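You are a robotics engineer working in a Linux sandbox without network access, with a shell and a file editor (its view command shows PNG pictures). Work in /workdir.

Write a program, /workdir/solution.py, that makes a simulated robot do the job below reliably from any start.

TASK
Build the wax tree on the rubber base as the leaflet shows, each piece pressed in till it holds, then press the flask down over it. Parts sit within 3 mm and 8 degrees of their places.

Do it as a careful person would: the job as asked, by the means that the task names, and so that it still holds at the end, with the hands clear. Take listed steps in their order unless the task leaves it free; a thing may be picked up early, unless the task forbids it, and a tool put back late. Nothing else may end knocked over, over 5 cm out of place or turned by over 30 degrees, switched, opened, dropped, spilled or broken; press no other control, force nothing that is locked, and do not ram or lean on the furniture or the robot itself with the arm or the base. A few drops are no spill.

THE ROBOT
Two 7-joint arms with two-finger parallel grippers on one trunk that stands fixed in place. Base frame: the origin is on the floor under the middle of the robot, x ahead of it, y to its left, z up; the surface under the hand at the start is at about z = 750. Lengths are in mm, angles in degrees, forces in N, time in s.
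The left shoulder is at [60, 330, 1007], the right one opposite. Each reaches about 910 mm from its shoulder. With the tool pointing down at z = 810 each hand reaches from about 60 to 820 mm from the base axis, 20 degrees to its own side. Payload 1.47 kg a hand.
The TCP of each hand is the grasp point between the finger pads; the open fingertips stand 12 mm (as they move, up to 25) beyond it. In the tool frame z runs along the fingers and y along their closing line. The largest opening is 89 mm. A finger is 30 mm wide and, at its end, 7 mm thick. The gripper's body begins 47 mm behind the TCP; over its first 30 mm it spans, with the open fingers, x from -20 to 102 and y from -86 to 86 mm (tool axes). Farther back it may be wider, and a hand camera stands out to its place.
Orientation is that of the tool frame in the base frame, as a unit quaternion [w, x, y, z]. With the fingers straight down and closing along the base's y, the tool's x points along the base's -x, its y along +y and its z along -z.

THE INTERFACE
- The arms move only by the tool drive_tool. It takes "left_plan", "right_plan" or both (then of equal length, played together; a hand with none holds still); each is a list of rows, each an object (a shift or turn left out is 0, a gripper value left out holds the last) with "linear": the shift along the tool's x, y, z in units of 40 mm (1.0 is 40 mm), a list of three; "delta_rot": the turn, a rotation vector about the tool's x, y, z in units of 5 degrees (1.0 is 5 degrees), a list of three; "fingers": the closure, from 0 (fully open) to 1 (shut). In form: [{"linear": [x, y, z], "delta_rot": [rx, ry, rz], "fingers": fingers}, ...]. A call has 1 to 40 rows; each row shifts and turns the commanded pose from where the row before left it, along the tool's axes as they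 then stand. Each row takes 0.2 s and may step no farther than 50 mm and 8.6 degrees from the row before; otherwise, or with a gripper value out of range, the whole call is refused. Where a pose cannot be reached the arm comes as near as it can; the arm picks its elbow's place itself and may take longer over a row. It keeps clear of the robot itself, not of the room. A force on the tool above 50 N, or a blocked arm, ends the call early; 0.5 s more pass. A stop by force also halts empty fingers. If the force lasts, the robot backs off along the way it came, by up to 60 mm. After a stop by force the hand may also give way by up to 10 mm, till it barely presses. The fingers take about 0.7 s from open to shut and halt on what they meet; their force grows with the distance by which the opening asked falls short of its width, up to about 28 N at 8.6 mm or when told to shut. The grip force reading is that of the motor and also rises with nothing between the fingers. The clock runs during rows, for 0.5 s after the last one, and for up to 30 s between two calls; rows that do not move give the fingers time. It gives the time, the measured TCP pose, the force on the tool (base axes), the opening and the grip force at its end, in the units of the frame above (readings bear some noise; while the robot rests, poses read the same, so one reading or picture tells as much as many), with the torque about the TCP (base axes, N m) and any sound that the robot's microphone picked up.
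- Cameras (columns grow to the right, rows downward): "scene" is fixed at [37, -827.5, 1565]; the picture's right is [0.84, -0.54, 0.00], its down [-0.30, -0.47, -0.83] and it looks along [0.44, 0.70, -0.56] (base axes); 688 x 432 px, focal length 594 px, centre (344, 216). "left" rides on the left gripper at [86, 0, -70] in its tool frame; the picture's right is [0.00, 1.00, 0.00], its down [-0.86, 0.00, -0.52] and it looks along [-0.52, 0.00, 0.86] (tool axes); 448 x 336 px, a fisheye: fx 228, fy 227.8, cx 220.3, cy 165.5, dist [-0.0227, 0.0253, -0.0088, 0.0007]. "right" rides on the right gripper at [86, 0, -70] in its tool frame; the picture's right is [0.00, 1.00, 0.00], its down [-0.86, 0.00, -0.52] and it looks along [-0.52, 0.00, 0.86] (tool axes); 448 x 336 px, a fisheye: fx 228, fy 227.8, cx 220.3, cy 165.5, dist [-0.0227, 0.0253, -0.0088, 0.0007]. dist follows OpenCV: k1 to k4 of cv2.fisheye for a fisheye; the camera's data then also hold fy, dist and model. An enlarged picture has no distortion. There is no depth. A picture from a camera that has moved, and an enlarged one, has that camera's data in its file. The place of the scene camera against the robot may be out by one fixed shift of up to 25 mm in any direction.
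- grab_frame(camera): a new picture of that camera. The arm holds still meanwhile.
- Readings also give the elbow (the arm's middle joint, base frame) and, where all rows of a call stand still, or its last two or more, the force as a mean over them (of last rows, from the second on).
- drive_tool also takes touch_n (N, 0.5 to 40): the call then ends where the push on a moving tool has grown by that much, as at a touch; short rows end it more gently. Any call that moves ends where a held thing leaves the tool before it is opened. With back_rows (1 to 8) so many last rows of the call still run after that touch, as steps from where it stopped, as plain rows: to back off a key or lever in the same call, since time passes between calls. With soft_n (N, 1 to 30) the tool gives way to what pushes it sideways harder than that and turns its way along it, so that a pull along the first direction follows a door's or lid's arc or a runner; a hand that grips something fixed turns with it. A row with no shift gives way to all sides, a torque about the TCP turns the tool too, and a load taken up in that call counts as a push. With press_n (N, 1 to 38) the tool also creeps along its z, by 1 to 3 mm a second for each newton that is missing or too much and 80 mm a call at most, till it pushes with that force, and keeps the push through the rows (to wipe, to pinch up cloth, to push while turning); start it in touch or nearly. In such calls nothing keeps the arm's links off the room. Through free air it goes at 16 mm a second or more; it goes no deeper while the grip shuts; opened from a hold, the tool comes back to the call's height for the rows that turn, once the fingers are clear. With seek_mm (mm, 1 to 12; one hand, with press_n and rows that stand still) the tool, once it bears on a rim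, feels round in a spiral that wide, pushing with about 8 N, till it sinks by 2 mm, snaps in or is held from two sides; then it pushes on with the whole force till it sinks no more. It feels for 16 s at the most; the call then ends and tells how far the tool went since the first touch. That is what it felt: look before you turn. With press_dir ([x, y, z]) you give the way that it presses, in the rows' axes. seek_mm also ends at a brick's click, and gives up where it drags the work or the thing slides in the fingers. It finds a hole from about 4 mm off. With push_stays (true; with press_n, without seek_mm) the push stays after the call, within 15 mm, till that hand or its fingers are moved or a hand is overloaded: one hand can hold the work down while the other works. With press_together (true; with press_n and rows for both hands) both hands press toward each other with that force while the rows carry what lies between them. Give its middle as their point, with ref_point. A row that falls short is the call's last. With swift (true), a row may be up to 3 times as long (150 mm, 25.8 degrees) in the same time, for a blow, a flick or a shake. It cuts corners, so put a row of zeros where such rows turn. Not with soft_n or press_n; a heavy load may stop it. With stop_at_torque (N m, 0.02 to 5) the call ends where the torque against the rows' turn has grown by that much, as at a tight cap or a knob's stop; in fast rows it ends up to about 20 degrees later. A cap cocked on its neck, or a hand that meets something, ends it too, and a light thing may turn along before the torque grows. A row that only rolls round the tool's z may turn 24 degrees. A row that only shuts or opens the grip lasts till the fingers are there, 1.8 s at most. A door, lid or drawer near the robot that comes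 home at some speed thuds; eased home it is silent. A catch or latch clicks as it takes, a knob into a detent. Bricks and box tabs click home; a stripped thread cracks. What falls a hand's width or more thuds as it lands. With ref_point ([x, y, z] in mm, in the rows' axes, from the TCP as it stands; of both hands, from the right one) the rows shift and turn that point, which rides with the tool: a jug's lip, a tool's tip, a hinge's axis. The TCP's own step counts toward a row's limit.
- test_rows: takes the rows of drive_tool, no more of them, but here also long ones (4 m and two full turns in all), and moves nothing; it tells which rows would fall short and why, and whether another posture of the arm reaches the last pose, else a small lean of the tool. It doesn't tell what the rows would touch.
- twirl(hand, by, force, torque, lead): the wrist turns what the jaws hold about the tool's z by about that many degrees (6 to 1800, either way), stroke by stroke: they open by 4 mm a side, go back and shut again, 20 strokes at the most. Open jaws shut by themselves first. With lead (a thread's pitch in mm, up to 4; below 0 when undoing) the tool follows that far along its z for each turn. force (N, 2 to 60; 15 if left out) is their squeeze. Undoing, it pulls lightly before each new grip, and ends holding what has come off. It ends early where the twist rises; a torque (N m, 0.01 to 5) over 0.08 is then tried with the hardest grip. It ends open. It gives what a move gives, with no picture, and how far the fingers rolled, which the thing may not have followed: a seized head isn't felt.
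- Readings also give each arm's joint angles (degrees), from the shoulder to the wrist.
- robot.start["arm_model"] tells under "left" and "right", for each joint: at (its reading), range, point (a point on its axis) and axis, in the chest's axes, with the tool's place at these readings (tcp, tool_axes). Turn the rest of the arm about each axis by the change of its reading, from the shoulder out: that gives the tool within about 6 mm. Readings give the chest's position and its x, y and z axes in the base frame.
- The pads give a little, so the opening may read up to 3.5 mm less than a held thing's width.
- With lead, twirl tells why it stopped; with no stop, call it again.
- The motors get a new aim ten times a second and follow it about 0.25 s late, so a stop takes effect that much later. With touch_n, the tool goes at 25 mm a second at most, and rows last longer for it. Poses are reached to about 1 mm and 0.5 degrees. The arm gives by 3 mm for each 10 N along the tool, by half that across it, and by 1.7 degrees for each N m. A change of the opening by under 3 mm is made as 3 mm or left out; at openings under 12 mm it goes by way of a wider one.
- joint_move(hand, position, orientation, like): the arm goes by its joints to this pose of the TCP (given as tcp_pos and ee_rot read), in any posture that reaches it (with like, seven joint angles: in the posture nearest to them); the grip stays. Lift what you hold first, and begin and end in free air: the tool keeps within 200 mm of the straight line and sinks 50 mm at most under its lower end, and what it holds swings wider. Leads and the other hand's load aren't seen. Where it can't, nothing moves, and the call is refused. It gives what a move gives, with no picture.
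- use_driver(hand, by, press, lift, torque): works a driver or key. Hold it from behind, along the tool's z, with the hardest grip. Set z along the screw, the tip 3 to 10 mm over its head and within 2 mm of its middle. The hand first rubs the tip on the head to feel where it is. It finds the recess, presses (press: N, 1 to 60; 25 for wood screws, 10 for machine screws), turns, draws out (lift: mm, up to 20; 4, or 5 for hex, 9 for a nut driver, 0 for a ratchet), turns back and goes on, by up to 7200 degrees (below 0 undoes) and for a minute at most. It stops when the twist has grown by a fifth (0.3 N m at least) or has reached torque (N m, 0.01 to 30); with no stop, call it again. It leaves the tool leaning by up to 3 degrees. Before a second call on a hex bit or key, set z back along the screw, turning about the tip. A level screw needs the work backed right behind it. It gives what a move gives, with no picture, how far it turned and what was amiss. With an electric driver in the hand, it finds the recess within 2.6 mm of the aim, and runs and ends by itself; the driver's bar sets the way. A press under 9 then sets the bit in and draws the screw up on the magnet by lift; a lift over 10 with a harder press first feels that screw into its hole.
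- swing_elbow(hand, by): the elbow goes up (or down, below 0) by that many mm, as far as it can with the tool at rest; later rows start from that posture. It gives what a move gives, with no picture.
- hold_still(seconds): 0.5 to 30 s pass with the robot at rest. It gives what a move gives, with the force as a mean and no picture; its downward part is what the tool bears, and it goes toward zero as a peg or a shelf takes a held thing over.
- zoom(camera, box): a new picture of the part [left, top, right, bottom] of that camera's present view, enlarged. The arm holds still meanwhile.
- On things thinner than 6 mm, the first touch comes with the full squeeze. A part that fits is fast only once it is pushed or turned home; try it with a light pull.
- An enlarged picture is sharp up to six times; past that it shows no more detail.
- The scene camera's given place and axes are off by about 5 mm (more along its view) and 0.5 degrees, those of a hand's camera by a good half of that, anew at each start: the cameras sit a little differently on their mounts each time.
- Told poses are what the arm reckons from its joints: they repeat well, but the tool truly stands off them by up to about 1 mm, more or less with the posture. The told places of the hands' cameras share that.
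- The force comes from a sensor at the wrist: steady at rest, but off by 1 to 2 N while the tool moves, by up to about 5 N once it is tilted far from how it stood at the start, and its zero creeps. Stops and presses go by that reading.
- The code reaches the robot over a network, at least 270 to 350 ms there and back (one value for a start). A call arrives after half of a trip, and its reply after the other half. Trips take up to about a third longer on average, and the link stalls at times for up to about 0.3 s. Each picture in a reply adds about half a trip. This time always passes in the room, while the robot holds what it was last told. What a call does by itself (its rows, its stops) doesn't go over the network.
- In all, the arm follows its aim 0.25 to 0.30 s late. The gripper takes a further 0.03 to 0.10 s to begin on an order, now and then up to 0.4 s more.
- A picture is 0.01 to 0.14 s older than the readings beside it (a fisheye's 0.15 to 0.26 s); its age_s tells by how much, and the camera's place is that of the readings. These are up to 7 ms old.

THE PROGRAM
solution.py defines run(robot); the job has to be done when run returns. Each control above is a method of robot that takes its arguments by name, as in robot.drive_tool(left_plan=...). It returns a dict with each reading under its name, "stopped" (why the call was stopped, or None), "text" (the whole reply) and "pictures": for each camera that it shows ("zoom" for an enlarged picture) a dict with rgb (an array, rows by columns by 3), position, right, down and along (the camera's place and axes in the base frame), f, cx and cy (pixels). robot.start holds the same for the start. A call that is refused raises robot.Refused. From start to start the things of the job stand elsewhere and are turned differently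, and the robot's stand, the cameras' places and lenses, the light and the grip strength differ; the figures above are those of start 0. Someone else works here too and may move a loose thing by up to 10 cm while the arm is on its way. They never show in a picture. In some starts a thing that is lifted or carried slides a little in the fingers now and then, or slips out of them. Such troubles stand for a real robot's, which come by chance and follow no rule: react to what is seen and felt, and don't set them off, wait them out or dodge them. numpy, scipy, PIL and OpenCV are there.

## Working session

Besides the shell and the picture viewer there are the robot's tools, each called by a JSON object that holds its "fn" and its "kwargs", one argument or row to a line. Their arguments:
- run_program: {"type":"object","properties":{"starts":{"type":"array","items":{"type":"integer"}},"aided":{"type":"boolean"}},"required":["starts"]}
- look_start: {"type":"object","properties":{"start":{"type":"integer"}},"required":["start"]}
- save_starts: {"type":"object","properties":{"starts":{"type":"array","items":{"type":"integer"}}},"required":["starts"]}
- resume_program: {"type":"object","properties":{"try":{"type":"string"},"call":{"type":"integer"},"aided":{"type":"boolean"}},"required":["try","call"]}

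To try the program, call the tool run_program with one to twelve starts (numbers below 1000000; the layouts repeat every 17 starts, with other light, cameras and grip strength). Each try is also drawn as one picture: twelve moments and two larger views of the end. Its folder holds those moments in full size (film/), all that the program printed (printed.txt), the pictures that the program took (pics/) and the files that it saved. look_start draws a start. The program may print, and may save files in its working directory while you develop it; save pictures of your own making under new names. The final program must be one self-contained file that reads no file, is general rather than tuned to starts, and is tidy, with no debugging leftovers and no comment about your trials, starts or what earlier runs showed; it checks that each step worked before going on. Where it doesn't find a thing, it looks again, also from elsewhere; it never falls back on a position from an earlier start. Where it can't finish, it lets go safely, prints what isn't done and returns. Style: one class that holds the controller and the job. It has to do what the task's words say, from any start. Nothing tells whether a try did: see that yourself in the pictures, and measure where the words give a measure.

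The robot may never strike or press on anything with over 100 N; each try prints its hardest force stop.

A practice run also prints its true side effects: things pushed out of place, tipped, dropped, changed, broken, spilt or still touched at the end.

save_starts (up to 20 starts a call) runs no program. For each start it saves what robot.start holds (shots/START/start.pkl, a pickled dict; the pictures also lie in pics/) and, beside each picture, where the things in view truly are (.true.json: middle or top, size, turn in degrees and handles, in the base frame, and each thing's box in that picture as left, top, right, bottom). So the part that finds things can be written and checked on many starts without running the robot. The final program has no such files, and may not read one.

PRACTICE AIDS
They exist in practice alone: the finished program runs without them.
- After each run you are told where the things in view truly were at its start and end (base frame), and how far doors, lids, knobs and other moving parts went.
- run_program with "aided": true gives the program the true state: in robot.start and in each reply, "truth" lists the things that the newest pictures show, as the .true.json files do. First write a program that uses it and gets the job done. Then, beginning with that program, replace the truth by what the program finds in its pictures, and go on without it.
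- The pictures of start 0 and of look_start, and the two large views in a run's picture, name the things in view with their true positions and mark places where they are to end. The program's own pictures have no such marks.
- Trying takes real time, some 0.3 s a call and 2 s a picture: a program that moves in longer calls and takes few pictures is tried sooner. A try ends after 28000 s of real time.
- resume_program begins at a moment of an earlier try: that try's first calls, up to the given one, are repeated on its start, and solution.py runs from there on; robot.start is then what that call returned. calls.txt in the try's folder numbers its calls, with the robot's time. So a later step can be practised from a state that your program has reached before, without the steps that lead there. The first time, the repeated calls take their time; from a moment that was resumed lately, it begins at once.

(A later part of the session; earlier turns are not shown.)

```bash
cd /workdir; cat src/c_vision.py src/c_vision2.py
```

```text
# ---------------------------------------------------------------- pictures

# Shares of red and blue in a colour, once the table is balanced to grey.
HUES = {'grey': (0.333, 0.333), 'wood': (0.415, 0.24), 'yellow': (0.50, 0.125), 'red': (0.58, 0.20),
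        'green': (0.25, 0.26), 'blue': (0.20, 0.51), 'pink': (0.44, 0.32)}
# For edges, where sheen makes a colour pale: its angle about grey, the half width of that, and the least strength.
TINTS = {'red': (-20, 19, 0.06), 'pink': (-7, 22, 0.05), 'yellow': (-53, 14, 0.18), 'green': (-139, 45, 0.045), 'blue': (127, 45, 0.07)}
COLOURS = [None, 'black', *HUES]


def make_view(picture, pose, balance):
    """An enlarged picture with its true camera pose, as hue and brightness."""
    rgb = cv2.GaussianBlur(picture['rgb'].astype(np.float32), (0, 0), 0.8) * np.float32(balance)
    total = rgb.sum(axis=2) + 24
    return Record(pose=pose, f=picture['f'], centre=np.array([picture['cx'], picture['cy']]) - 0.5,
                  hue=(rgb[..., ::2] + 8) / total[..., None], light=rgb.mean(axis=2), bright=np.percentile(rgb.mean(axis=2), 97),
                  size=rgb.shape[:2], screens=[], doubt=0.0, likeness={}, rgb=picture['rgb'])


def likeness(view, colour):
    """For each pixel how much it is of that colour, from 0 to 1."""
    if colour not in view.likeness:
        if colour == 'black':
            share = 0.5 + 4 * (0.5 - view.light / np.percentile(view.light, 85))
            share = np.minimum(share, 2 * likeness(view, 'grey') + 0.2)
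        else:
            own, share = np.float32(HUES[colour]), 1
            for other in (np.float32(hue) for name, hue in HUES.items() if name != colour):
                way = (own - other) / np.sum((own - other) ** 2)
                share = np.minimum(share, 2 * (view.hue @ way - other @ way) - 0.5)
        view.likeness[colour] = np.clip(share, 0, 1).astype(np.float32)
    return view.likeness[colour]


def tinted(view, colour, places):
    """How much the picture has a tint of that colour at these places, from 0 to 1."""
    if colour == 'black':
        return np.clip(0.5 + 4 * (0.52 - sample(view.light, places) / view.bright), 0, 1)
    angle, width, least = TINTS[colour]
    tint = (sample(view.hue, places) - 1 / 3) @ np.array([1, 1j]) * np.exp(-1j * np.radians(angle))
    return np.clip(0.5 + np.minimum((tint.real - least) / 0.05, (width - np.abs(np.angle(tint, deg=True))) / 10), 0, 1)


def project(view, points):
    """Pixel places and depths of points."""
    local = (points - view.pose[:3, 3]) @ view.pose[:3, :3]
    depth = np.maximum(local[..., 2], 1)
    return view.f * local[..., :2] / depth[..., None] + view.centre, depth


def sight(view, pixels):
    """Directions in which pixels are seen."""
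    flat = (np.asarray(pixels, float) - view.centre) / view.f
    return np.concatenate([flat, np.ones_like(flat[..., :1])], axis=-1) @ view.pose[:3, :3].T


def at_height(view, pixels, height):
    """Where the lines of sight through pixels meet a level plane."""
    ray = sight(view, pixels)
    return view.pose[:3, 3] + ray * (height - view.pose[2, 3]) / np.minimum(ray[..., 2:], -1e-3)


def sample(image, pixels, nearest=False):
    places = np.float32(pixels).reshape(len(pixels), -1, 2)
    values = cv2.remap(image, places, None, cv2.INTER_NEAREST if nearest else cv2.INTER_LINEAR,
                       borderMode=cv2.BORDER_REPLICATE)
    return values.reshape(pixels.shape[:-1] + image.shape[2:])


def in_picture(view, pixels, margin=0):
    return np.all((pixels >= margin) & (pixels < np.array(view.size[::-1]) - 1 - margin), axis=-1)


def screened(view, points):
    """Which points are hidden by one of the view's screens: boxes such as the fingers."""
    hidden = np.zeros(len(points), bool)
    for pose, low, high in view.screens:
        eye = apply(inverse(pose), view.pose[:3, 3])
        ray = apply(inverse(pose), points) - eye + 1e-9
        ends = np.stack([(low - eye) / ray, (high - eye) / ray])
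        enter, leave = ends.min(axis=0).max(axis=1), ends.max(axis=0).min(axis=1)
        hidden |= (enter < leave) & (enter < 1) & (leave > 0)
    return hidden


def paint(view, placed):
    """Draws (shape, pose) pairs far to near: a picture of their numbers from 1, and each piece's hull."""
    hulls = []
    for number, (shape, pose) in enumerate(placed):
        pixels, depth = project(view, apply(pose, shape.points))
        pixels = np.float32(np.clip(pixels, -5000, 5000))
        for piece in shape.pieces:
            corners = piece[cv2.convexHull(pixels[piece], returnPoints=False)[:, 0]]
            hulls.append((depth[piece].mean(), number, corners, pixels[corners]))
    numbers = np.zeros(view.size, np.uint8)
    for _, number, _, pixels in sorted(hulls, key=lambda hull: -hull[0]):
        cv2.fillConvexPoly(numbers, np.int32(np.round(pixels * 16)), number + 1, shift=4)
    return numbers, hulls


def outlines(view, placed):
    """For each placed shape the points of its outline that should show, and the outward normals."""
    numbers, hulls = paint(view, placed)
    colours = np.array([0] + [COLOURS.index(shape.colour) for shape, _ in placed])
    found = []
    for number, (shape, pose) in enumerate(placed):
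        own = [hull for hull in hulls if hull[1] == number]
        first = np.concatenate([hull[2] for hull in own])
        second = np.concatenate([np.roll(hull[2], -1) for hull in own])
        start = np.concatenate([hull[3] for hull in own])
        edge = np.concatenate([np.roll(hull[3], -1, axis=0) for hull in own]) - start
        length = np.linalg.norm(edge, axis=1) + 1e-6
        run = np.cumsum(length)
        along = np.arange(1, run[-1], 3.0)
        which = np.searchsorted(run, along)
        part = 1 - ((run[which] - along) / length[which])[:, None]
        pixels = start[which] + part * edge[which]
        normal = (edge[:, ::-1] * [1, -1] / length[:, None])[which]
        keep = np.flatnonzero(in_picture(view, pixels, 5))
        if len(keep):
            probes = pixels[keep, None] + np.array([-1.5, 1.6, 3, 4.5])[:, None] * normal[keep, None]
            probes = sample(numbers, probes, nearest=True)
            keep = keep[(probes[:, 0] == number + 1) & np.all(colours[probes[:, 1:]] != colours[number + 1], axis=1)]
        ends = first[which[keep]], second[which[keep]]
        points = apply(pose, shape.points[ends[0]] * (1 - part[keep]) + shape.points[ends[1]] * part[keep])
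        shown = ~screened(view, points)
        found.append((points[shown], normal[keep][shown]))
    return found


def find_edges(view, colour, pixels, normals, reach):
    """How far along each normal the colour ends, in pixels, and whether it does so within reach."""
    steps = np.arange(-reach - 4, reach + 5)
    places = pixels[:, None] + steps[:, None] * normals[:, None]
    share = tinted(view, colour, places)
    drop = (share[:, 1:-7] + share[:, 2:-6] + share[:, 3:-5] - share[:, 5:-3] - share[:, 6:-2] - share[:, 7:-1]) / 3
    best = np.argmax(drop * (1 - 0.5 * np.abs(steps[4:-4]) / reach), axis=1)
    rows = np.arange(len(best))
    window = places[rows[:, None], best[:, None] + np.arange(1, 8)]
    tone = sample(view.light, window)[..., None] if colour == 'black' else sample(view.hue, window)
    contrast = tone[:, :1] - tone[:, -1:]
    inside = np.sum((tone - tone[:, -1:]) * contrast, axis=2) / (np.sum(contrast ** 2, axis=2) + 1e-9)
    offset = steps[4:-4][best] - 3.5 + np.clip(inside, 0, 1).sum(axis=1)
    return offset, (drop[rows, best] > 0.4) & in_picture(view, window[:, 3], 3)


def body(parts, pose, doubt, axes=np.eye(3)):
    """A rigid group of (shape, pose in the group); doubt is the spread of its pose, in mm and degrees along the axes."""
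    return Record(parts=parts, pose=pose, doubt=np.broadcast_to(np.array(doubt, float), 6), axes=axes, match=0.0, count=0)


def fit(bodies, views, reaches=(3, 2, 1.2, 0.7, 0.5)):
    """Moves the bodies, and the views whose place is in doubt, till the outlines lie on the pictures' edges.

    Each round looks for edges within its reach (mm).  A body's match is the share of its outline that agrees.
    """
    movers = bodies + views
    believed = [mover.pose for mover in movers]
    doubt = np.concatenate([one.doubt for one in bodies] + [[view.doubt] * 3 + [0] * 3 for view in views]) + 1e-4
    axes = block_diag(*[one.axes for one in bodies for _ in range(2)], np.eye(6 * len(views)))
    trust = axes @ np.diag(doubt ** -2) @ axes.T
    owners = [index for index, one in enumerate(bodies) for _ in one.parts]
    for reach in reaches:
        placed = [(shape, one.pose @ pose) for one in bodies for shape, pose in one.parts]
        slopes, gaps, spans, counts, whose = [np.zeros((0, len(doubt)))], [[]], [[]], np.zeros(len(bodies)), [[]]
        for column, view in enumerate(views, len(bodies)):
            for index, (shape, _), (points, normals) in zip(owners, placed, outlines(view, placed)):
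                if not len(points) or shape.colour == 'grey':
                    continue
                pixels, depth = project(view, points)
                scale = depth.mean() / view.f
                offset, seen = find_edges(view, shape.colour, pixels, normals, int(np.clip(reach / scale, 3, 40)))
                slant = np.sum(normals * (pixels - view.centre), axis=1) / view.f
                push = np.c_[normals, -slant] @ view.pose[:3, :3].T
                slope = np.zeros((len(points), len(doubt)))
                slope[:, 6 * index:6 * index + 3] = push
                slope[:, 6 * index + 3:6 * index + 6] = np.radians(np.cross(points - bodies[index].pose[:3, 3], push))
                slope[:, 6 * column:6 * column + 3] = -push
                slopes.append(slope[seen])
                gaps.append((offset * depth / view.f)[seen])
                spans.append(np.full(seen.sum(), max(0.25, 1.5 * scale)))
                whose.append(np.full(seen.sum(), index))
                counts[index] += len(points)
        slopes, gaps, spans, whose = map(np.concatenate, (slopes, gaps, spans, whose))
        drift = np.concatenate([difference(then, mover.pose) for then, mover in zip(believed, movers)])
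        change = np.zeros(len(doubt))
        for tighten in (0.6, 0.4, 0.25, 0.2):
            weight = (1 + ((gaps - slopes @ change) / np.maximum(spans, tighten * reach)) ** 2) ** -2 / (2 * spans) ** 2
            change = np.linalg.solve((slopes.T * weight) @ slopes + trust, (slopes.T * weight) @ gaps - trust @ drift)
        for mover, step in zip(movers, change.reshape(-1, 6)):
            mover.pose = nudged(mover.pose, step)
    agrees = np.abs(gaps - slopes @ change) < 1.5 * spans
    for index, one in enumerate(bodies):
        one.count = counts[index]
        one.match = np.sum(agrees & (whose == index)) / max(counts[index], 1)


# ---------------------------------------------------------------- finding things

# How each kind of thing can lie: its tilt, and the height of what it rests on.
RESTING = {'base': [(0, 0)], 'stem': [(90, 0)], 'signet': [(85, 0)], 'dome': [(82, 0)], 'band': [(0, 5), (88, 0)],
           'red tier': [(0, 0), (0, BOARD_HEIGHT), (-110, 0)], 'yellow tier': [(0, 0), (0, BOARD_HEIGHT), (-114, 0)]}


def pixel_grid(view, spacing=1):
    rows, columns = np.mgrid[:view.size[0]:spacing, :view.size[1]:spacing]
    return np.dstack([columns, rows]) + (spacing - 1) / 2


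def screen_off(view, screens):
    """Adds screens to a view, and notes which of its pixels are still free of them."""
    view.screens = view.screens + screens
    spots = at_height(view, pixel_grid(view, 4), TABLE + 10)
    hidden = screened(view, spots.reshape(-1, 3)).reshape(spots.shape[:2])
    view.free = cv2.resize(np.uint8(hidden), view.size[::-1], interpolation=cv2.INTER_NEAREST) == 0


def middle(thing):
    return apply(thing.pose, thing.shape.middle)


def laid(kind, spot, yaw, tilt, support=0):
    """The pose of a thing that rests with its middle over a spot."""
    pose = turn(Z, yaw) @ turn(Y, tilt)
    shape = SHAPES[kind]
    return shift([*(spot - apply(pose, shape.middle))[:2], TABLE + support - apply(pose, shape.points)[:, 2].min()]) @ pose


def thing_at(kind, pose, doubt):
    showing = sunk(SHAPES[kind], PEG_DEPTH) if kind == 'band' and pose[2, 2] > 0.7 else SHAPES[kind]
    return Record(kind=kind, shape=SHAPES[kind], score=0.0, seated=False, **vars(body([(showing, np.eye(4))], pose, doubt)))


def patches(view, colour):
    """The patches of a colour that have the size of a part, as masks."""
    scale = project(view, at_height(view, np.array(view.size[::-1]) / 2, TABLE))[1] / view.f
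    share = likeness(view, colour) * view.free
    coloured = share > (0.15 if colour == 'blue' else 0.4)
    count, labels = cv2.connectedComponents(cv2.dilate(np.uint8(coloured), np.ones((int(4 / scale) + 1,) * 2)))
    masks = (coloured & (labels == label) for label in range(1, count))
    least, most = (3000, 16000) if colour == 'black' else (25, 3000)
    return [mask for mask in masks if least < mask.sum() * scale ** 2 < most and share[mask].max() > 0.6
            and mask[2:-2, 2:-2].sum() == mask.sum()]


def recognise(view, colour, patch):
    """The thing of that colour whose silhouette best explains a patch of the picture, with its score."""
    def centre(mask):
        moments = cv2.moments(np.uint8(mask), True)
        return np.array([moments['m10'], moments['m01']]) / max(moments['m00'], 1)

    def overlap(mask):
        return np.count_nonzero(mask & patch) / np.count_nonzero((mask & view.free) | patch)

    seen, things = centre(patch), []
    for kind, tilt, support in ((kind, *way) for kind in RESTING if SHAPES[kind].colour == colour for way in RESTING[kind]):
        shape, guesses = SHAPES[kind], []
        height = apply(laid(kind, np.zeros(3), 0, tilt, support), shape.middle)[2]
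        spot = at_height(view, seen, height)
        for yaw in np.arange(0, 360 if tilt else shape.period, 15):
            pose = laid(kind, spot, yaw, tilt, support)
            mask, slide = paint(view, [(shape, pose)])[0] > 0, 0
            for _ in range(3):
                step = np.int32(np.round(seen - centre(mask & view.free)))
                mask, slide = np.roll(mask, step, axis=(1, 0)), slide + step
            guesses.append((overlap(mask), shift(at_height(view, seen + slide, height) - spot) @ pose))
        lean = 0.1 if kind == 'base' else 15 if 'tier' in kind else 4
        for share, pose in sorted(guesses, key=lambda guess: -guess[0])[:3]:
            thing = thing_at(kind, pose, (5, 5, lean / 3, lean, lean, 15))
            if share > 0.2:
                fit([thing], [view], (5, 4, 3, 2, 1.2))
                thing.score = overlap(paint(view, [(shape, thing.pose)])[0] > 0) * (0.5 + 0.5 * thing.match)
            things.append(thing)
    return max(things, key=lambda thing: thing.score)


def edge_field(view):
    """For each pixel how much darker it is than its surroundings, and its edge's strength along a doubled angle."""
    tone = np.dstack([np.log(view.light + 20), 4 * view.hue])
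    across, down = (cv2.Sobel(tone, cv2.CV_32F, *order, scale=1 / 8) for order in ((1, 0), (0, 1)))
    strength = (across ** 2 + down ** 2).sum(axis=2) + 0.02 ** 2
    dark = np.clip(cv2.GaussianBlur(tone[..., 0], (0, 0), view.f / 40) - tone[..., 0], -0.1, 0.3) / 0.2
    field = np.dstack([dark, (across ** 2 - down ** 2).sum(axis=2) / strength, 2 * (across * down).sum(axis=2) / strength])
    return np.float32(field * view.free[..., None])


def flask_scores(view, field, poses):
    """How well each pose of the flask fits: by the edges along its rims and sides, and by its rows of holes."""
    eye = np.einsum('nij,ni->nj', poses[:, :3, :3], view.pose[:3, 3] - poses[:, :3, 3])
    bearing = np.arctan2(eye[:, 1], eye[:, 0])[:, None]
    spread = np.arccos(FLASK_RADIUS / np.maximum(np.hypot(eye[:, 0], eye[:, 1]), FLASK_RADIUS))[:, None]

    def pixels(angle, height):
        local = np.stack(np.broadcast_arrays(FLASK_RADIUS * np.cos(angle), FLASK_RADIUS * np.sin(angle), height), axis=-1)
        return project(view, local @ poses[:, :3, :3].transpose(0, 2, 1) + poses[:, None, :3, 3])[0]

    def values(places):
        return sample(field, places) * in_picture(view, places)[..., None]

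    def edge(line):
        way = np.diff(line, axis=1) @ np.array([1, 1j])
        return -np.mean(values((line[:, 1:] + line[:, :-1]) / 2)[..., 1:] @ np.array([1, -1j]) * np.exp(2j * np.angle(way)), axis=1).real

    near = bearing + spread * np.linspace(-0.95, 0.95, 30)
    far = bearing + np.pi + (np.pi - spread) * np.linspace(-0.95, 0.95, 40)
    facing = sum(edge(pixels(bearing + side * spread, np.linspace(0, FLASK_LENGTH, 25))) for side in (1, -1))
    inside = 0
    for end, band, opens in ((0, FLASK_BAND, eye[:, 2] < 0), (FLASK_LENGTH, FLASK_LENGTH - FLASK_BAND, eye[:, 2] > FLASK_LENGTH)):
        facing += edge(pixels(near, end)) + 0.5 * edge(pixels(near, band))
        inside += opens * edge(pixels(far, end))
    round_about = bearing + 0.7 * spread * np.linspace(-1, 1, 30)
    dark = sum(values(pixels(round_about, FLASK_LENGTH / 2 + row * FLASK_HOLE_PITCH))[..., 0] for row in range(-2, 3))
    holes = np.abs(np.mean((dark - dark.mean(axis=1, keepdims=True)) * np.exp(1j * FLASK_HOLES * round_about), axis=1))
    return (np.minimum(spread[:, 0], 1) * facing + inside) / 5, holes / 2


def fit_flask(view, field, pose, doubt):
    """Narrows a cloud of poses, spread by doubt about the flask's middle, down to the one that fits best."""
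    random, mean, spread = np.random.default_rng(0), np.zeros(6), np.diag(np.square(doubt) + 1e-9)
    centre = apply(pose, SHAPES['flask'].middle)
    scale = project(view, centre)[1] / view.f
    for _ in range(9):
        changes = random.multivariate_normal(mean, spread, 300)
        poses = np.tile(pose, (len(changes), 1, 1))
        poses[:, :3, :3] = Rotation.from_rotvec(changes[:, 3:], degrees=True).as_matrix() @ pose[:3, :3]
        poses[:, :3, 3] = centre + changes[:, :3] - poses[:, :3, :3] @ SHAPES['flask'].middle
        blurred = cv2.GaussianBlur(field, (0, 0), np.clip(0.15 * np.sqrt(np.trace(spread)) / scale, 0.7, 6))
        edges, holes = flask_scores(view, blurred, poses)
        best = np.argsort(-edges - holes)[:25]
        spread, mean = np.cov(changes[best].T) + 0.1 * spread, changes[best].mean(axis=0)
    flask = thing_at('flask', poses[best[0]], doubt)
    flask.match, flask.score = edges[best[0]], np.sqrt(max(edges[best[0]] * holes[best[0]], 0))
    return flask


def find_flask(view):
    """The flask, lying or standing, where grey specks lie thickest in the picture."""
    field = edge_field(view)
    scale = (view.pose[2, 3] - TABLE - 70) / view.f
    smooth = cv2.GaussianBlur(field[..., 0], (0, 0), 2.5 / scale)
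    bends = [cv2.Sobel(smooth, cv2.CV_32F, *order) for order in ((2, 0), (0, 2), (1, 1))]
    specks = np.maximum(-(bends[0] + bends[1]) - np.hypot(bends[0] - bends[1], 2 * bends[2]), 0)
    specks = cv2.GaussianBlur(specks * cv2.erode(likeness(view, 'grey'), np.ones((5, 5))), (0, 0), 25 / scale)
    spot = at_height(view, np.unravel_index(specks.argmax(), specks.shape)[::-1], TABLE + 70)
    spot += 25 * unit(spot - view.pose[:3, 3])
    flasks = [fit_flask(view, field, laid('flask', spot, yaw, 90), (10, 10, 0, 0, 0, 10)) for yaw in range(0, 180, 30)]
    flasks.append(fit_flask(view, field, laid('flask', spot, 0, 0), (20, 20, 0, 0, 0, 0)))
    best = max(flasks, key=lambda flask: flask.score)
    flasks = [fit_flask(view, field, best.pose @ shift(row * FLASK_HOLE_PITCH * Z), best.doubt / 3)
              for row in ((-1, 0, 1) if best.pose[2, 2] < 0.5 else (0,))]
    return max(flasks, key=lambda flask: flask.score)


def brightness_steps(views, spots, way):
    """How much brighter the table plane looks just beyond each spot than just before it."""
    total, count = 0, 0
    for view in views:
        before, beyond = (project(view, spots + reach * way)[0] for reach in (-4, 5))
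        shown = np.prod([in_picture(view, pixels) * sample(np.float32(view.free), pixels) for pixels in (before, beyond)], axis=0)
        total += shown * np.clip(np.log((sample(view.light, beyond) + 5) / (sample(view.light, before) + 5)), -0.3, 0.3)
        count += shown
    return total / np.maximum(count, 1)


def find_leaflet(views):
    """The pose of the middle of the leaflet's lower edge, x pointing into it; None where it doesn't show."""
    best, found = 0.08, None
    depths, sides = np.arange(520, 1000, 3.0), np.arange(-500, 800, 5.0)
    for yaw in range(-30, 31, 2):
        spots = apply(turn(Z, yaw), np.dstack(np.broadcast_arrays(depths[:, None], sides, TABLE)))
        steps = cv2.blur(np.float32(brightness_steps(views, spots, turn(Z, yaw)[:3, 0])), (int(LEAFLET_WIDTH / 5), 1),
                         borderType=cv2.BORDER_CONSTANT)
        if steps.max() > best:
            best, found = steps.max(), shift(spots.reshape(-1, 3)[steps.argmax()]) @ turn(Z, yaw)
    return found


def find_wall(views):
    """The y of the table's left edge, where the wall stands, or of as much of the table as shows."""
    sides = np.arange(440, 640, 2.0)
    spots = np.dstack(np.broadcast_arrays(np.arange(500, 880, 5.0), sides[:, None], TABLE))
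    steps = np.percentile(brightness_steps(views, spots, Y), 25, axis=1)
    return sides[steps.argmax()] - 4 if steps.max() > 0.08 else sides[-1]


MAP_CELL = 3.0
MAP = np.dstack(np.broadcast_arrays(np.arange(200, 950, MAP_CELL)[:, None], np.arange(-450, 680, MAP_CELL), TABLE + BOARD_HEIGHT))


def wood_in(view):
    """For each cell of the map how much a board shows there, and whether the cell is in view."""
    top, foot = project(view, MAP)[0], project(view, MAP - BOARD_HEIGHT * Z)[0]
    shown = in_picture(view, top) * in_picture(view, foot) * sample(np.float32(view.free), top) > 0.9
    return shown * np.minimum(sample(likeness(view, 'wood'), top), sample(likeness(view, 'wood'), foot)), shown


def board_cells(wood):
    """The cells of the map that the boards cover, filled in where things stand on them."""
    solid_wood = cv2.morphologyEx(np.uint8(wood > 0.35), cv2.MORPH_OPEN, np.ones((5, 5)))
    cells = np.zeros(wood.shape, np.uint8)
    for contour in cv2.findContours(solid_wood, cv2.RETR_EXTERNAL, cv2.CHAIN_APPROX_SIMPLE)[0]:
        if cv2.contourArea(contour) * MAP_CELL ** 2 > 1500:
            cv2.fillConvexPoly(cells, cv2.convexHull(contour), 1)
    return cells > 0
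```

```bash
cd /workdir; cat src/d_arm.py src/d_grasp.py src/e1_control.py
```

```text
# ---------------------------------------------------------------- gripper and arm

FULL_OPENING = 88.8
FINGER_HALF_WIDTH = 16.0
FINGER_CORNER = 4.0
CAMERA = frame(np.c_[Y, unit([-0.8558, 0, -0.5174]), unit([-0.5174, 0, 0.8558])], (86.2, 0, -70))


def fingertip(opening):
    """How far the fingertips stand beyond the TCP; they swing on 55 mm links."""
    return np.sqrt(55 ** 2 - (opening / 2 - 8.93) ** 2) - 30.04


def finger_shape(opening):
    """The two fingers' ends as a hand camera sees them."""
    tip, pieces = fingertip(opening), []
    for half, corner, short, inner, outer in ((15, 4, 0.7, 0.25, 1), (17.2, 4, 1.2, 1, 6.4), (9.4, 9.4, 7.2, 6.4, 13.4)):
        rim = [(half - corner + corner * np.cos(a), tip - short - corner + corner * np.sin(a))
               for a in np.linspace(0, np.pi / 2, 5)] + [(half, tip - 36)]
        slab = np.array([(side * x, opening / 2 + y, z) for side in (1, -1) for x, z in rim for y in (inner, outer)])
        pieces += [slab, slab * [1, -1, 1]]
    return solid('black', pieces, skin=np.zeros((0, 3)))


def gripper_boxes(opening):
    """Boxes (low, high) round the +y half of the hand, the finger first; the bulky ones have room to spare."""
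    tip, gap = fingertip(opening), opening / 2
    return np.array([
        [(-13, gap, tip - 48), (13, gap + 6.5, tip)],
        [(-16, gap, tip - 48), (16, gap + 6.5, tip - 2)],
        [(-6, gap, tip - 48), (6, gap + 13, tip - 6.5)],
        [(-9.5, gap, tip - 48), (9.5, gap + 13, tip - 10)],
        [(-20, gap, -55), (20, gap + 24, tip - 34)],
        [(-14, 0, -85), (14, gap + 52, -18)],
        [(-28, 0, -100), (30, 56, -42)],
        [(-66, 0, -135), (0, 26, -66)],
        [(-46, 0, -160), (46, 54, -80)],
        [(62, 0, -112), (116, 26, -52)],
        [(0, 0, -160), (95, 14, -90)],
        [(-58, 0, -305), (58, 58, -145)]], float)


def hand_screens(tool, opening, margin):
    """The fingers, their links and the gripper's body, as boxes that hide what lies behind them."""
    boxes = gripper_boxes(opening)[:7]
    boxes[5, 0, 1], boxes[6, 1] = opening / 2, (20, 90, -47)
    boxes += margin * np.array([(-1, 0, -1), (1, 1, 1)])
    return [(tool, np.minimum(*box * side), np.maximum(*box * side)) for box in boxes for side in ([1, 1, 1], [1, -1, 1])]


def clearance(tools, opening, points, most=15.0):
    """For each tool pose the least distance from the hand to the points; below zero where they meet."""
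    boxes = gripper_boxes(opening)
    middles, halves = np.float32(boxes.mean(axis=1)), np.float32(boxes[:, 1] - boxes[:, 0]) / 2
    points = np.float32(points)
    least = np.full(len(tools), most)
    for index, tool in enumerate(np.float32(tools)):
        local = (points - tool[:3, 3]) @ tool[:3, :3]
        local[:, 1] = np.abs(local[:, 1])
        near = (local[:, 2] < 25 + most) & (local[:, 1] < opening / 2 + 60 + most) & (np.abs(local[:, 0] - 25) < 91 + most)
        if near.any():
            beyond = np.abs(local[near, None] - middles) - halves
            distance = np.linalg.norm(np.maximum(beyond, 0), axis=2) + np.minimum(beyond.max(axis=2), 0)
            least[index] = min(most, distance.min())
    return least


def hand_corners(tools, opening, first=0):
    """The corners of the hand's boxes, from the given box on, for each tool pose."""
    corners = np.vstack([box_corners((low[0], -high[1], low[2]), high) for low, high in gripper_boxes(opening)[first:]])
    return corners @ tools[:, :3, :3].transpose(0, 2, 1) + tools[:, None, :3, 3]


def finger_bottom(tool, opening):
    """The height of the lowest point of the fingers, whose corners are rounded."""
    up = tool[2, :3]
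    return (tool[2, 3] - (FINGER_HALF_WIDTH - FINGER_CORNER) * abs(up[0]) - (opening / 2 + 6) * abs(up[1])
            + (fingertip(opening) - FINGER_CORNER) * up[2] - FINGER_CORNER * np.hypot(up[0], up[2]))


def grip_pose(spot, closing, pointing, opening, depth, across=0.0):
    """The tool pose that has the spot between the pads: so deep behind the tips, so far off their middle."""
    pointing = unit(pointing - closing * (pointing @ closing))
    side = np.cross(closing, pointing)
    return frame(np.c_[side, closing, pointing], spot - across * side - (fingertip(opening) - depth) * pointing)


def gaze_pose(eye, azimuth, elevation):
    """The tool pose that puts the hand's camera at a place, upright and looking down by the elevation."""
    return shift(eye) @ turn(Z, azimuth) @ turn(Y, elevation) @ frame(np.c_[-Y, -Z, X]) @ inverse(CAMERA)


def read_arm(start, side):
    model = start['arm_model'][side]
    chest = frame(np.array(start['chest axes']).T, start['chest position'])
    axes = np.array(model['axis']) @ chest[:3, :3].T
    limits = np.array(model['range']) + [20, -20]
    limits[1], limits[3] = (-100, 100), (28, 172)
    return Record(zero=np.array(model['at']), limits=limits, points=apply(chest, model['point']),
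                  axes=axes / np.linalg.norm(axes, axis=1)[:, None],
                  tool=chest @ frame(Rotation.from_matrix(np.array(model['tool_axes']).T).as_matrix(), model['tcp']))


def arm_chain(arm, joints):
    """For rows of joint angles: a point on each joint's axis, the axes, and the tool's pose."""
    count = len(joints)
    rotation, origin = np.tile(np.eye(3), (count, 1, 1)), np.zeros((count, 3))
    points, axes = np.zeros((2, count, 7, 3))
    for k, angle in enumerate(np.radians(joints - arm.zero).T):
        points[:, k], axes[:, k] = rotation @ arm.points[k] + origin, rotation @ arm.axes[k]
        cross = np.cross(np.eye(3), arm.axes[k])
        rotation = rotation @ (np.eye(3) + np.sin(angle)[:, None, None] * cross
                               + (1 - np.cos(angle))[:, None, None] * (cross @ cross))
        origin = points[:, k] - rotation @ arm.points[k]
    tools = np.tile(np.eye(4), (count, 1, 1))
    tools[:, :3, :3], tools[:, :3, 3] = rotation @ arm.tool[:3, :3], rotation @ arm.tool[:3, 3] + origin
    return points, axes, tools


def solve_arm(arm, tools, seeds, rounds=30):
    """Joint angles near the seeds for each tool pose, and whether they reach it.  The last joint may overrun."""
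    joints = np.array(seeds, float)
    freedom = np.array([1, 1, 0.3, 1, 1, 1])
    for _ in range(rounds):
        points, axes, now = arm_chain(arm, joints)
        miss = np.c_[tools[:, :3, 3] - now[:, :3, 3], 250 * (tools[:, :3, 2] - now[:, :3, 2])]
        slope = np.concatenate([np.cross(axes, now[:, None, :3, 3] - points),
                                250 * np.cross(axes, now[:, None, :3, 2])], axis=2)[:, :6] * freedom[:, None]
        step = np.linalg.solve(slope @ slope.transpose(0, 2, 1) + 100 * np.eye(6), slope @ miss[..., None])[..., 0]
        step = np.degrees(step) * freedom
        joints[:, :6] += step * np.minimum(1, 20 / (np.abs(step).max(axis=1, keepdims=True) + 1e-9))
        joints[:, :6] = np.clip(joints[:, :6], *arm.limits[:6].T)
    _, axes, now = arm_chain(arm, joints)
    have, want = now[:, :3, 0], tools[:, :3, 0]
    joints[:, 6] += np.degrees(np.arctan2(np.sum(np.cross(have, want) * axes[:, 6], axis=1), np.sum(have * want, axis=1)))
    return joints, np.linalg.norm(miss, axis=1) < 2


def ease(arm, joints, wall):
    """How comfortable postures are: about the degrees left to the nearest limit, less for a low or far-out elbow."""
    points = arm_chain(arm, joints)[0]
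    margin = np.minimum(joints - arm.limits[:, 0], arm.limits[:, 1] - joints).min(axis=1)
    elbow, wrist = points[:, 3], points[:, 5]
    room = np.min([elbow[:, 2] - 1050, wrist[:, 2] - TABLE - 95, wall - 135 - elbow[:, 1], wall - 95 - wrist[:, 1],
                   np.linalg.norm((wrist - points[:, 0])[:, :2], axis=1) - 150], axis=0)
    return np.minimum(np.minimum(margin, room / 2), 25) - 0.02 * (np.abs(joints[:, 2]) + np.abs(joints[:, 4]))


def postures(arm, tools, wall):
    """The most comfortable elbow-up posture for each tool pose, and its ease (far below zero if out of reach)."""
    toward = tools[:, :3, 3] - 200 * tools[:, :3, 2] - arm.points[0]
    bearing = np.sign(arm.axes[0, 2]) * np.degrees(np.arctan2(toward[:, 1], toward[:, 0]))
    starts = np.array([(-0.6 * swivel, 10, swivel, 110, roll, 40, 0) for swivel in (-45, 0, 45) for roll in (-70, 0, 70)])
    seeds = starts + bearing[:, None, None] * np.eye(7)[0]
    joints, reached = solve_arm(arm, np.repeat(tools, len(starts), axis=0), seeds.reshape(-1, 7))
    joints[:, 6] = wrapped(joints[:, 6])
    comfort = np.where(reached, ease(arm, joints, wall), -1000).reshape(len(tools), -1)
    return joints.reshape(len(tools), -1, 7)[np.arange(len(tools)), comfort.argmax(axis=1)], comfort.max(axis=1)


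# ---------------------------------------------------------------- grasps

RINGS = ('band', 'signet', 'dome')
# The thickness by which a standing ring is held, and the heights on it that the fingertips may have.
FACES = {'band': (5.4, (21, 24, 27)), 'signet': (9.9, (25, 28)), 'dome': (12.0, (24, 27))}


def lowest(thing):
    return apply(thing.pose, thing.shape.points)[:, 2].min()


def stands(thing):
    return abs(thing.pose[2, 2]) > 0.7


def release_opening(width):
    return max(width + 4, 12.5)


def room_merit(room):
    return 3 * np.sqrt(np.clip(room, 0, 4))


def grasp_record(tool, spot, width, merit, spare=7.0, rests=False):
    """A grasp: the fingers come with so much to spare, and rest on what the thing lies on or not."""
    return Record(tool=tool, spot=spot, width=width, opening=width + spare, merit=merit, rests=rests)


def low_grasps(thing, height, width, rolls, pitches, offsets, spare=7.0):
    """Grasps of a lying thing at a height on its axis, with the fingertips beside it on the table.

    At no roll the camera is over the thing's upper end; a pitch above zero takes the camera down.
    """
    found, floor, spot = [], lowest(thing), apply(thing.pose, height * Z)
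    for roll, pitch in itertools.product(rolls, pitches):
        forward = apply(turn(Z, roll), unit(thing.pose[:3, 2] * [1, 1, 0]))
        pointing = -np.cos(np.radians(pitch)) * Z - np.sin(np.radians(pitch)) * forward
        for across in offsets:
            tool = grip_pose(spot, np.cross(forward, Z), pointing, width, 0, across)
            depth = (floor + 0.3 - finger_bottom(tool, width)) / pointing[2]
            if depth > min(2, width / 3):
                merit = min(depth, 4) - 0.015 * across ** 2 - 0.04 * abs(wrapped(roll, 180)) - 0.03 * abs(pitch)
                found.append(grasp_record(tool @ shift(depth * Z), spot, width, merit, spare, rests=True))
    return found


def top_grasps(thing, width, heights, yaws, pitches, offsets=(0,), spare=7.5):
    """Grasps of a standing thing from above, with the fingertips at one of these heights on it."""
    found = []
    for yaw, height, pitch, across in itertools.product(yaws, heights, pitches, offsets):
        axes = thing.pose @ shift((height + 6) * Z) @ turn(Z, yaw) @ turn(Y, pitch)
        tool = grip_pose(axes[:3, 3], axes[:3, 1], -axes[:3, 2], width, 6, across)
        merit = 5 - 0.1 * abs(pitch) - 0.2 * (height - heights[0]) - 0.03 * across ** 2
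        found.append(grasp_record(tool, axes[:3, 3], width, merit, spare))
    return found


def flask_grasps(thing):
    """Grasps of the flask's wall at either end: one finger inside, one outside."""
    found = []
    for end, yaw in itertools.product((thing.pose, thing.pose @ shift(FLASK_LENGTH * Z) @ turn(X, 180)), range(0, 360, 15)):
        place = end @ turn(Z, yaw) @ shift((FLASK_RADIUS - 0.7, 0, 10))
        for side, pitch in itertools.product((1, -1), (0, -15, 15, -30, 30)):
            tool = grip_pose(place[:3, 3], side * place[:3, 0], (place @ turn(X, pitch))[:3, 2], 4, 12)
            found.append(grasp_record(tool, place[:3, 3], 4, 4 - 0.1 * abs(pitch) + 2 * max(place[2, 0], abs(place[2, 2])), spare=16))
    return found


def grasps(thing):
    """The ways to take a thing so that it can be set upright."""
    if thing.kind == 'flask':
        return flask_grasps(thing)
    if thing.kind in RINGS:
        if stands(thing):
            return top_grasps(thing, *FACES[thing.kind], (90, -90), (0, -15, 15, 30), (0, -4, 4, -8, 8))
        rolls = (0, -45, 45) if thing.kind == 'band' else (0, -12, 12, -24, 24)
        return low_grasps(thing, RING_CENTRE, 2 * RING_RADIUS, rolls, (0, 6, 12, 20), (0, -4, 4, -7, 7, 10))
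    if stands(thing):
        return top_grasps(thing, 12.7, (19, 22) if thing.kind == 'stem' else (22, 27), range(0, 360, 12), (0, 15, 30), spare=10)
    return low_grasps(thing, 25 if thing.kind == 'stem' else 30, 12.6, (0,), (10, 20, 24, 28, 32), (0, 5, 7, 9))


def rough_grasps(thing):
    """More ways to take a thing, good enough to move it to a better place."""
    if stands(thing):
        return top_grasps(thing, 20, (20,), (0, 180), (0, 15, 30, 45), (0, -6, 6)) if thing.kind in RINGS else []
    pitches, offsets = (0, 15, -12, -24, -36), (0, -6, 6, -9, 9, -11)
    if thing.kind in RINGS:
        return low_grasps(thing, RING_CENTRE, 2 * RING_RADIUS, range(0, 360, 45 if thing.kind == 'band' else 15), pitches, offsets)
    return low_grasps(thing, 23 if thing.kind == 'stem' else 30, 12.6, (0, 180, -15, 15, 165, 195), pitches, offsets, spare=12)


def peg_grasps(thing):
    """Grasps of a lying ring by its peg, to get it out of a tight place."""
    if stands(thing) or thing.kind not in RINGS:
        return []
    return low_grasps(thing, 6, 3.5, (0, 180), (0, -10, 10), (-10, 10), spare=9)


# ---------------------------------------------------------------- the controller and the job

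BUILD_ORDER = ['base', 'stem', 'red tier', *['band'] * 5, 'yellow tier', *['signet'] * 5, 'dome', 'flask']
CUPS = [apply(turn(Z, yaw), CUP_CIRCLE * X) + (CUP_HEIGHT - PEG_DEPTH) * Z for yaw in (0, 72, -72, 144, -144)]
# For each part the earlier one that bears it, and its place on that.
SEATS = [None, (0, 7.5 * Z), (0, 37.5 * Z), *((2, cup) for cup in CUPS), (2, 46.4 * Z), *((8, cup) for cup in CUPS),
         (8, (46.2 - PEG_DEPTH) * Z), (0, 6 * Z)]
# How far each kind of part goes into its seat.
DEPTHS = {'stem': 16.5, 'red tier': 10, 'yellow tier': 10, 'flask': 15, **dict.fromkeys(RINGS, PEG_DEPTH)}
CRUISE_HEIGHT = TABLE + 215
LOOK_HEIGHT = TABLE + 320
SURVEY_HEIGHT = TABLE + 330
# Camera places (x, y) and elevations from which the whole table shows.
SURVEY = {'right': [(620, -180, 87), (450, -180, 105)],
          'left': [(620, 90, 87), (450, 90, 105), (450, 360, 105), (620, 360, 87)]}
DIRECT = False
LEAST_EASE = 2.0
LEAST_ROOM = 0.4
LEAST_SCORE = {'black': 0.3, 'red': 0.25, 'yellow': 0.3, 'green': 0.25, 'blue': 0.1, 'pink': 0.25, 'grey': 0.3}


class WaxTreeBuilder:
    """Drives both arms, keeps track of what lies on the table, and does the job."""

    def __init__(self, robot):
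        self.robot = robot
        self.hands = [Record(name=name, side=side, arm=read_arm(robot.start, name), mount=np.eye(4),
                             balance=np.ones(3), calibrated=False, load=None, parked=False)
                      for name, side in (('left', 1), ('right', -1))]
        self.wall = 480.0
        self.front = 620.0
        self.leaflet = None
        self.wood = np.zeros(MAP.shape[:2])
        self.things = []
        self.tree = None
        self.read(robot.start)

    # ------------------------------------------------------------ moving

    def other(self, hand):
        return self.hands[hand is self.hands[0]]

    def read(self, reply):
        for hand in self.hands:
            if f'{hand.name}_tcp_pos' in reply:
                rotation = Rotation.from_quat(np.roll(reply[f'{hand.name}_ee_rot'], -1)).as_matrix()
                hand.pose = frame(rotation, reply[f'{hand.name}_tcp_pos'])
                hand.joints = np.array(reply[f'{hand.name}_joint angles'])
                hand.opening = reply[f'{hand.name}_opening']
                hand.force = np.array(reply[f'{hand.name}_contact_force'])
        return reply

    def drive(self, hand, rows, **options):
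        return self.read(self.robot.drive_tool(**{f'{hand.name}_plan': rows}, **options))

    def glide(self, hand, *targets, step=35.0, **options):
        """Moves the tool along straight lines; tells whether it went all the way."""
        rows, pose = [], hand.pose
        for target in targets:
            change = difference(pose, target)
            count = int(max(np.linalg.norm(change[:3]) / step, np.linalg.norm(change[3:]) / 7)) + 1
            for _ in range(count):
                along, about = (change / count).reshape(2, 3) @ pose[:3, :3]
                rows.append({'linear': (along / 40).tolist(), 'delta_rot': (about / 5).tolist()})
                pose = nudged(pose, change / count)
        rows.append({'linear': [0, 0, 0]})
        return not any(self.drive(hand, rows[first:first + 40], **options)['stopped'] for first in range(0, len(rows), 40))

    def set_opening(self, hand, opening):
        self.drive(hand, [{'fingers': float(np.clip(1 - opening / FULL_OPENING, 0, 1))}])

    def gate(self, hand, pose):
        """A pose in free air over the given one, drawn in from the leaflet, the wall and the end of the reach."""
        points = hand_corners(pose[None], hand.opening)[0]
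        if hand.load:
            points = np.vstack([points, apply(pose @ hand.load.grip, hand.load.shape.points)])
        shoulder = hand.arm.points[0]
        outward = (pose[:3, 3] - 250 * pose[:3, 2] - shoulder) * [1, 1, 0]
        spot = pose[:3, 3] - unit(outward) * max(np.linalg.norm(outward) - 560, 0)
        spot[2] += max(CRUISE_HEIGHT - points[:, 2].min(), 0)
        return frame(pose[:3, :3], np.minimum(spot, [self.front, self.wall - 140, np.inf]))

    def travel(self, hand, target, joints=None):
        """Goes up, across and down to a pose in the open, and arrives in that posture."""
        if joints is None:
            joints = postures(hand.arm, target[None], self.wall)[0][0]
        leave, enter = self.gate(hand, hand.pose), self.gate(hand, target)
        like = solve_arm(hand.arm, enter[None], [joints])[0][0]
        if np.abs(difference(hand.pose, leave)).max() > 5:
            self.glide(hand, between(hand.pose, leave), leave)
        self.read(self.robot.joint_move(hand=hand.name, position=enter[:3, 3].tolist(), like=like.tolist(),
                                        orientation=np.roll(Rotation.from_matrix(enter[:3, :3]).as_quat(), 1).tolist()))
        hand.parked = False
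        return self.glide(hand, between(target, enter), target)

    def park(self, hand):
        if not hand.parked:
            self.travel(hand, frame(np.diag([-1, 1, -1]), (330, hand.side * 370, CRUISE_HEIGHT + 60)) @ turn(Z, 180))
            hand.parked = True

    # ------------------------------------------------------------ looking

    def look(self, hand, spot, size):
        """An enlarged picture, so many mm wide, round a spot."""
        lens = self.robot.start['pictures'][hand.name]
        local = apply(inverse(hand.pose @ CAMERA), spot)
        outward = np.radians(angle_between(local, Z)) * local[:2] / (np.linalg.norm(local[:2]) + 1e-9)
        half = np.clip(lens['f'] * np.arctan(size / 2 / np.linalg.norm(local)), 28, 160)
        middle = np.clip([lens['cx'], lens['cy']] + lens['f'] * outward, half, lens['rgb'].shape[1::-1] - half)
        box = np.int32(np.r_[middle - half, middle + half]).tolist()
        picture = self.robot.zoom(camera=hand.name, box=box)['pictures']['zoom']
        axes = Rotation.from_matrix(np.c_[picture['right'], picture['down'], picture['along']]).as_matrix()
        told = frame(axes, picture['position'])
        view = make_view(picture, told @ hand.mount, hand.balance)
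        view.tool = hand.pose = told @ inverse(CAMERA)
        screen_off(view, hand_screens(view.tool, hand.opening, 0.7))
        return view
```

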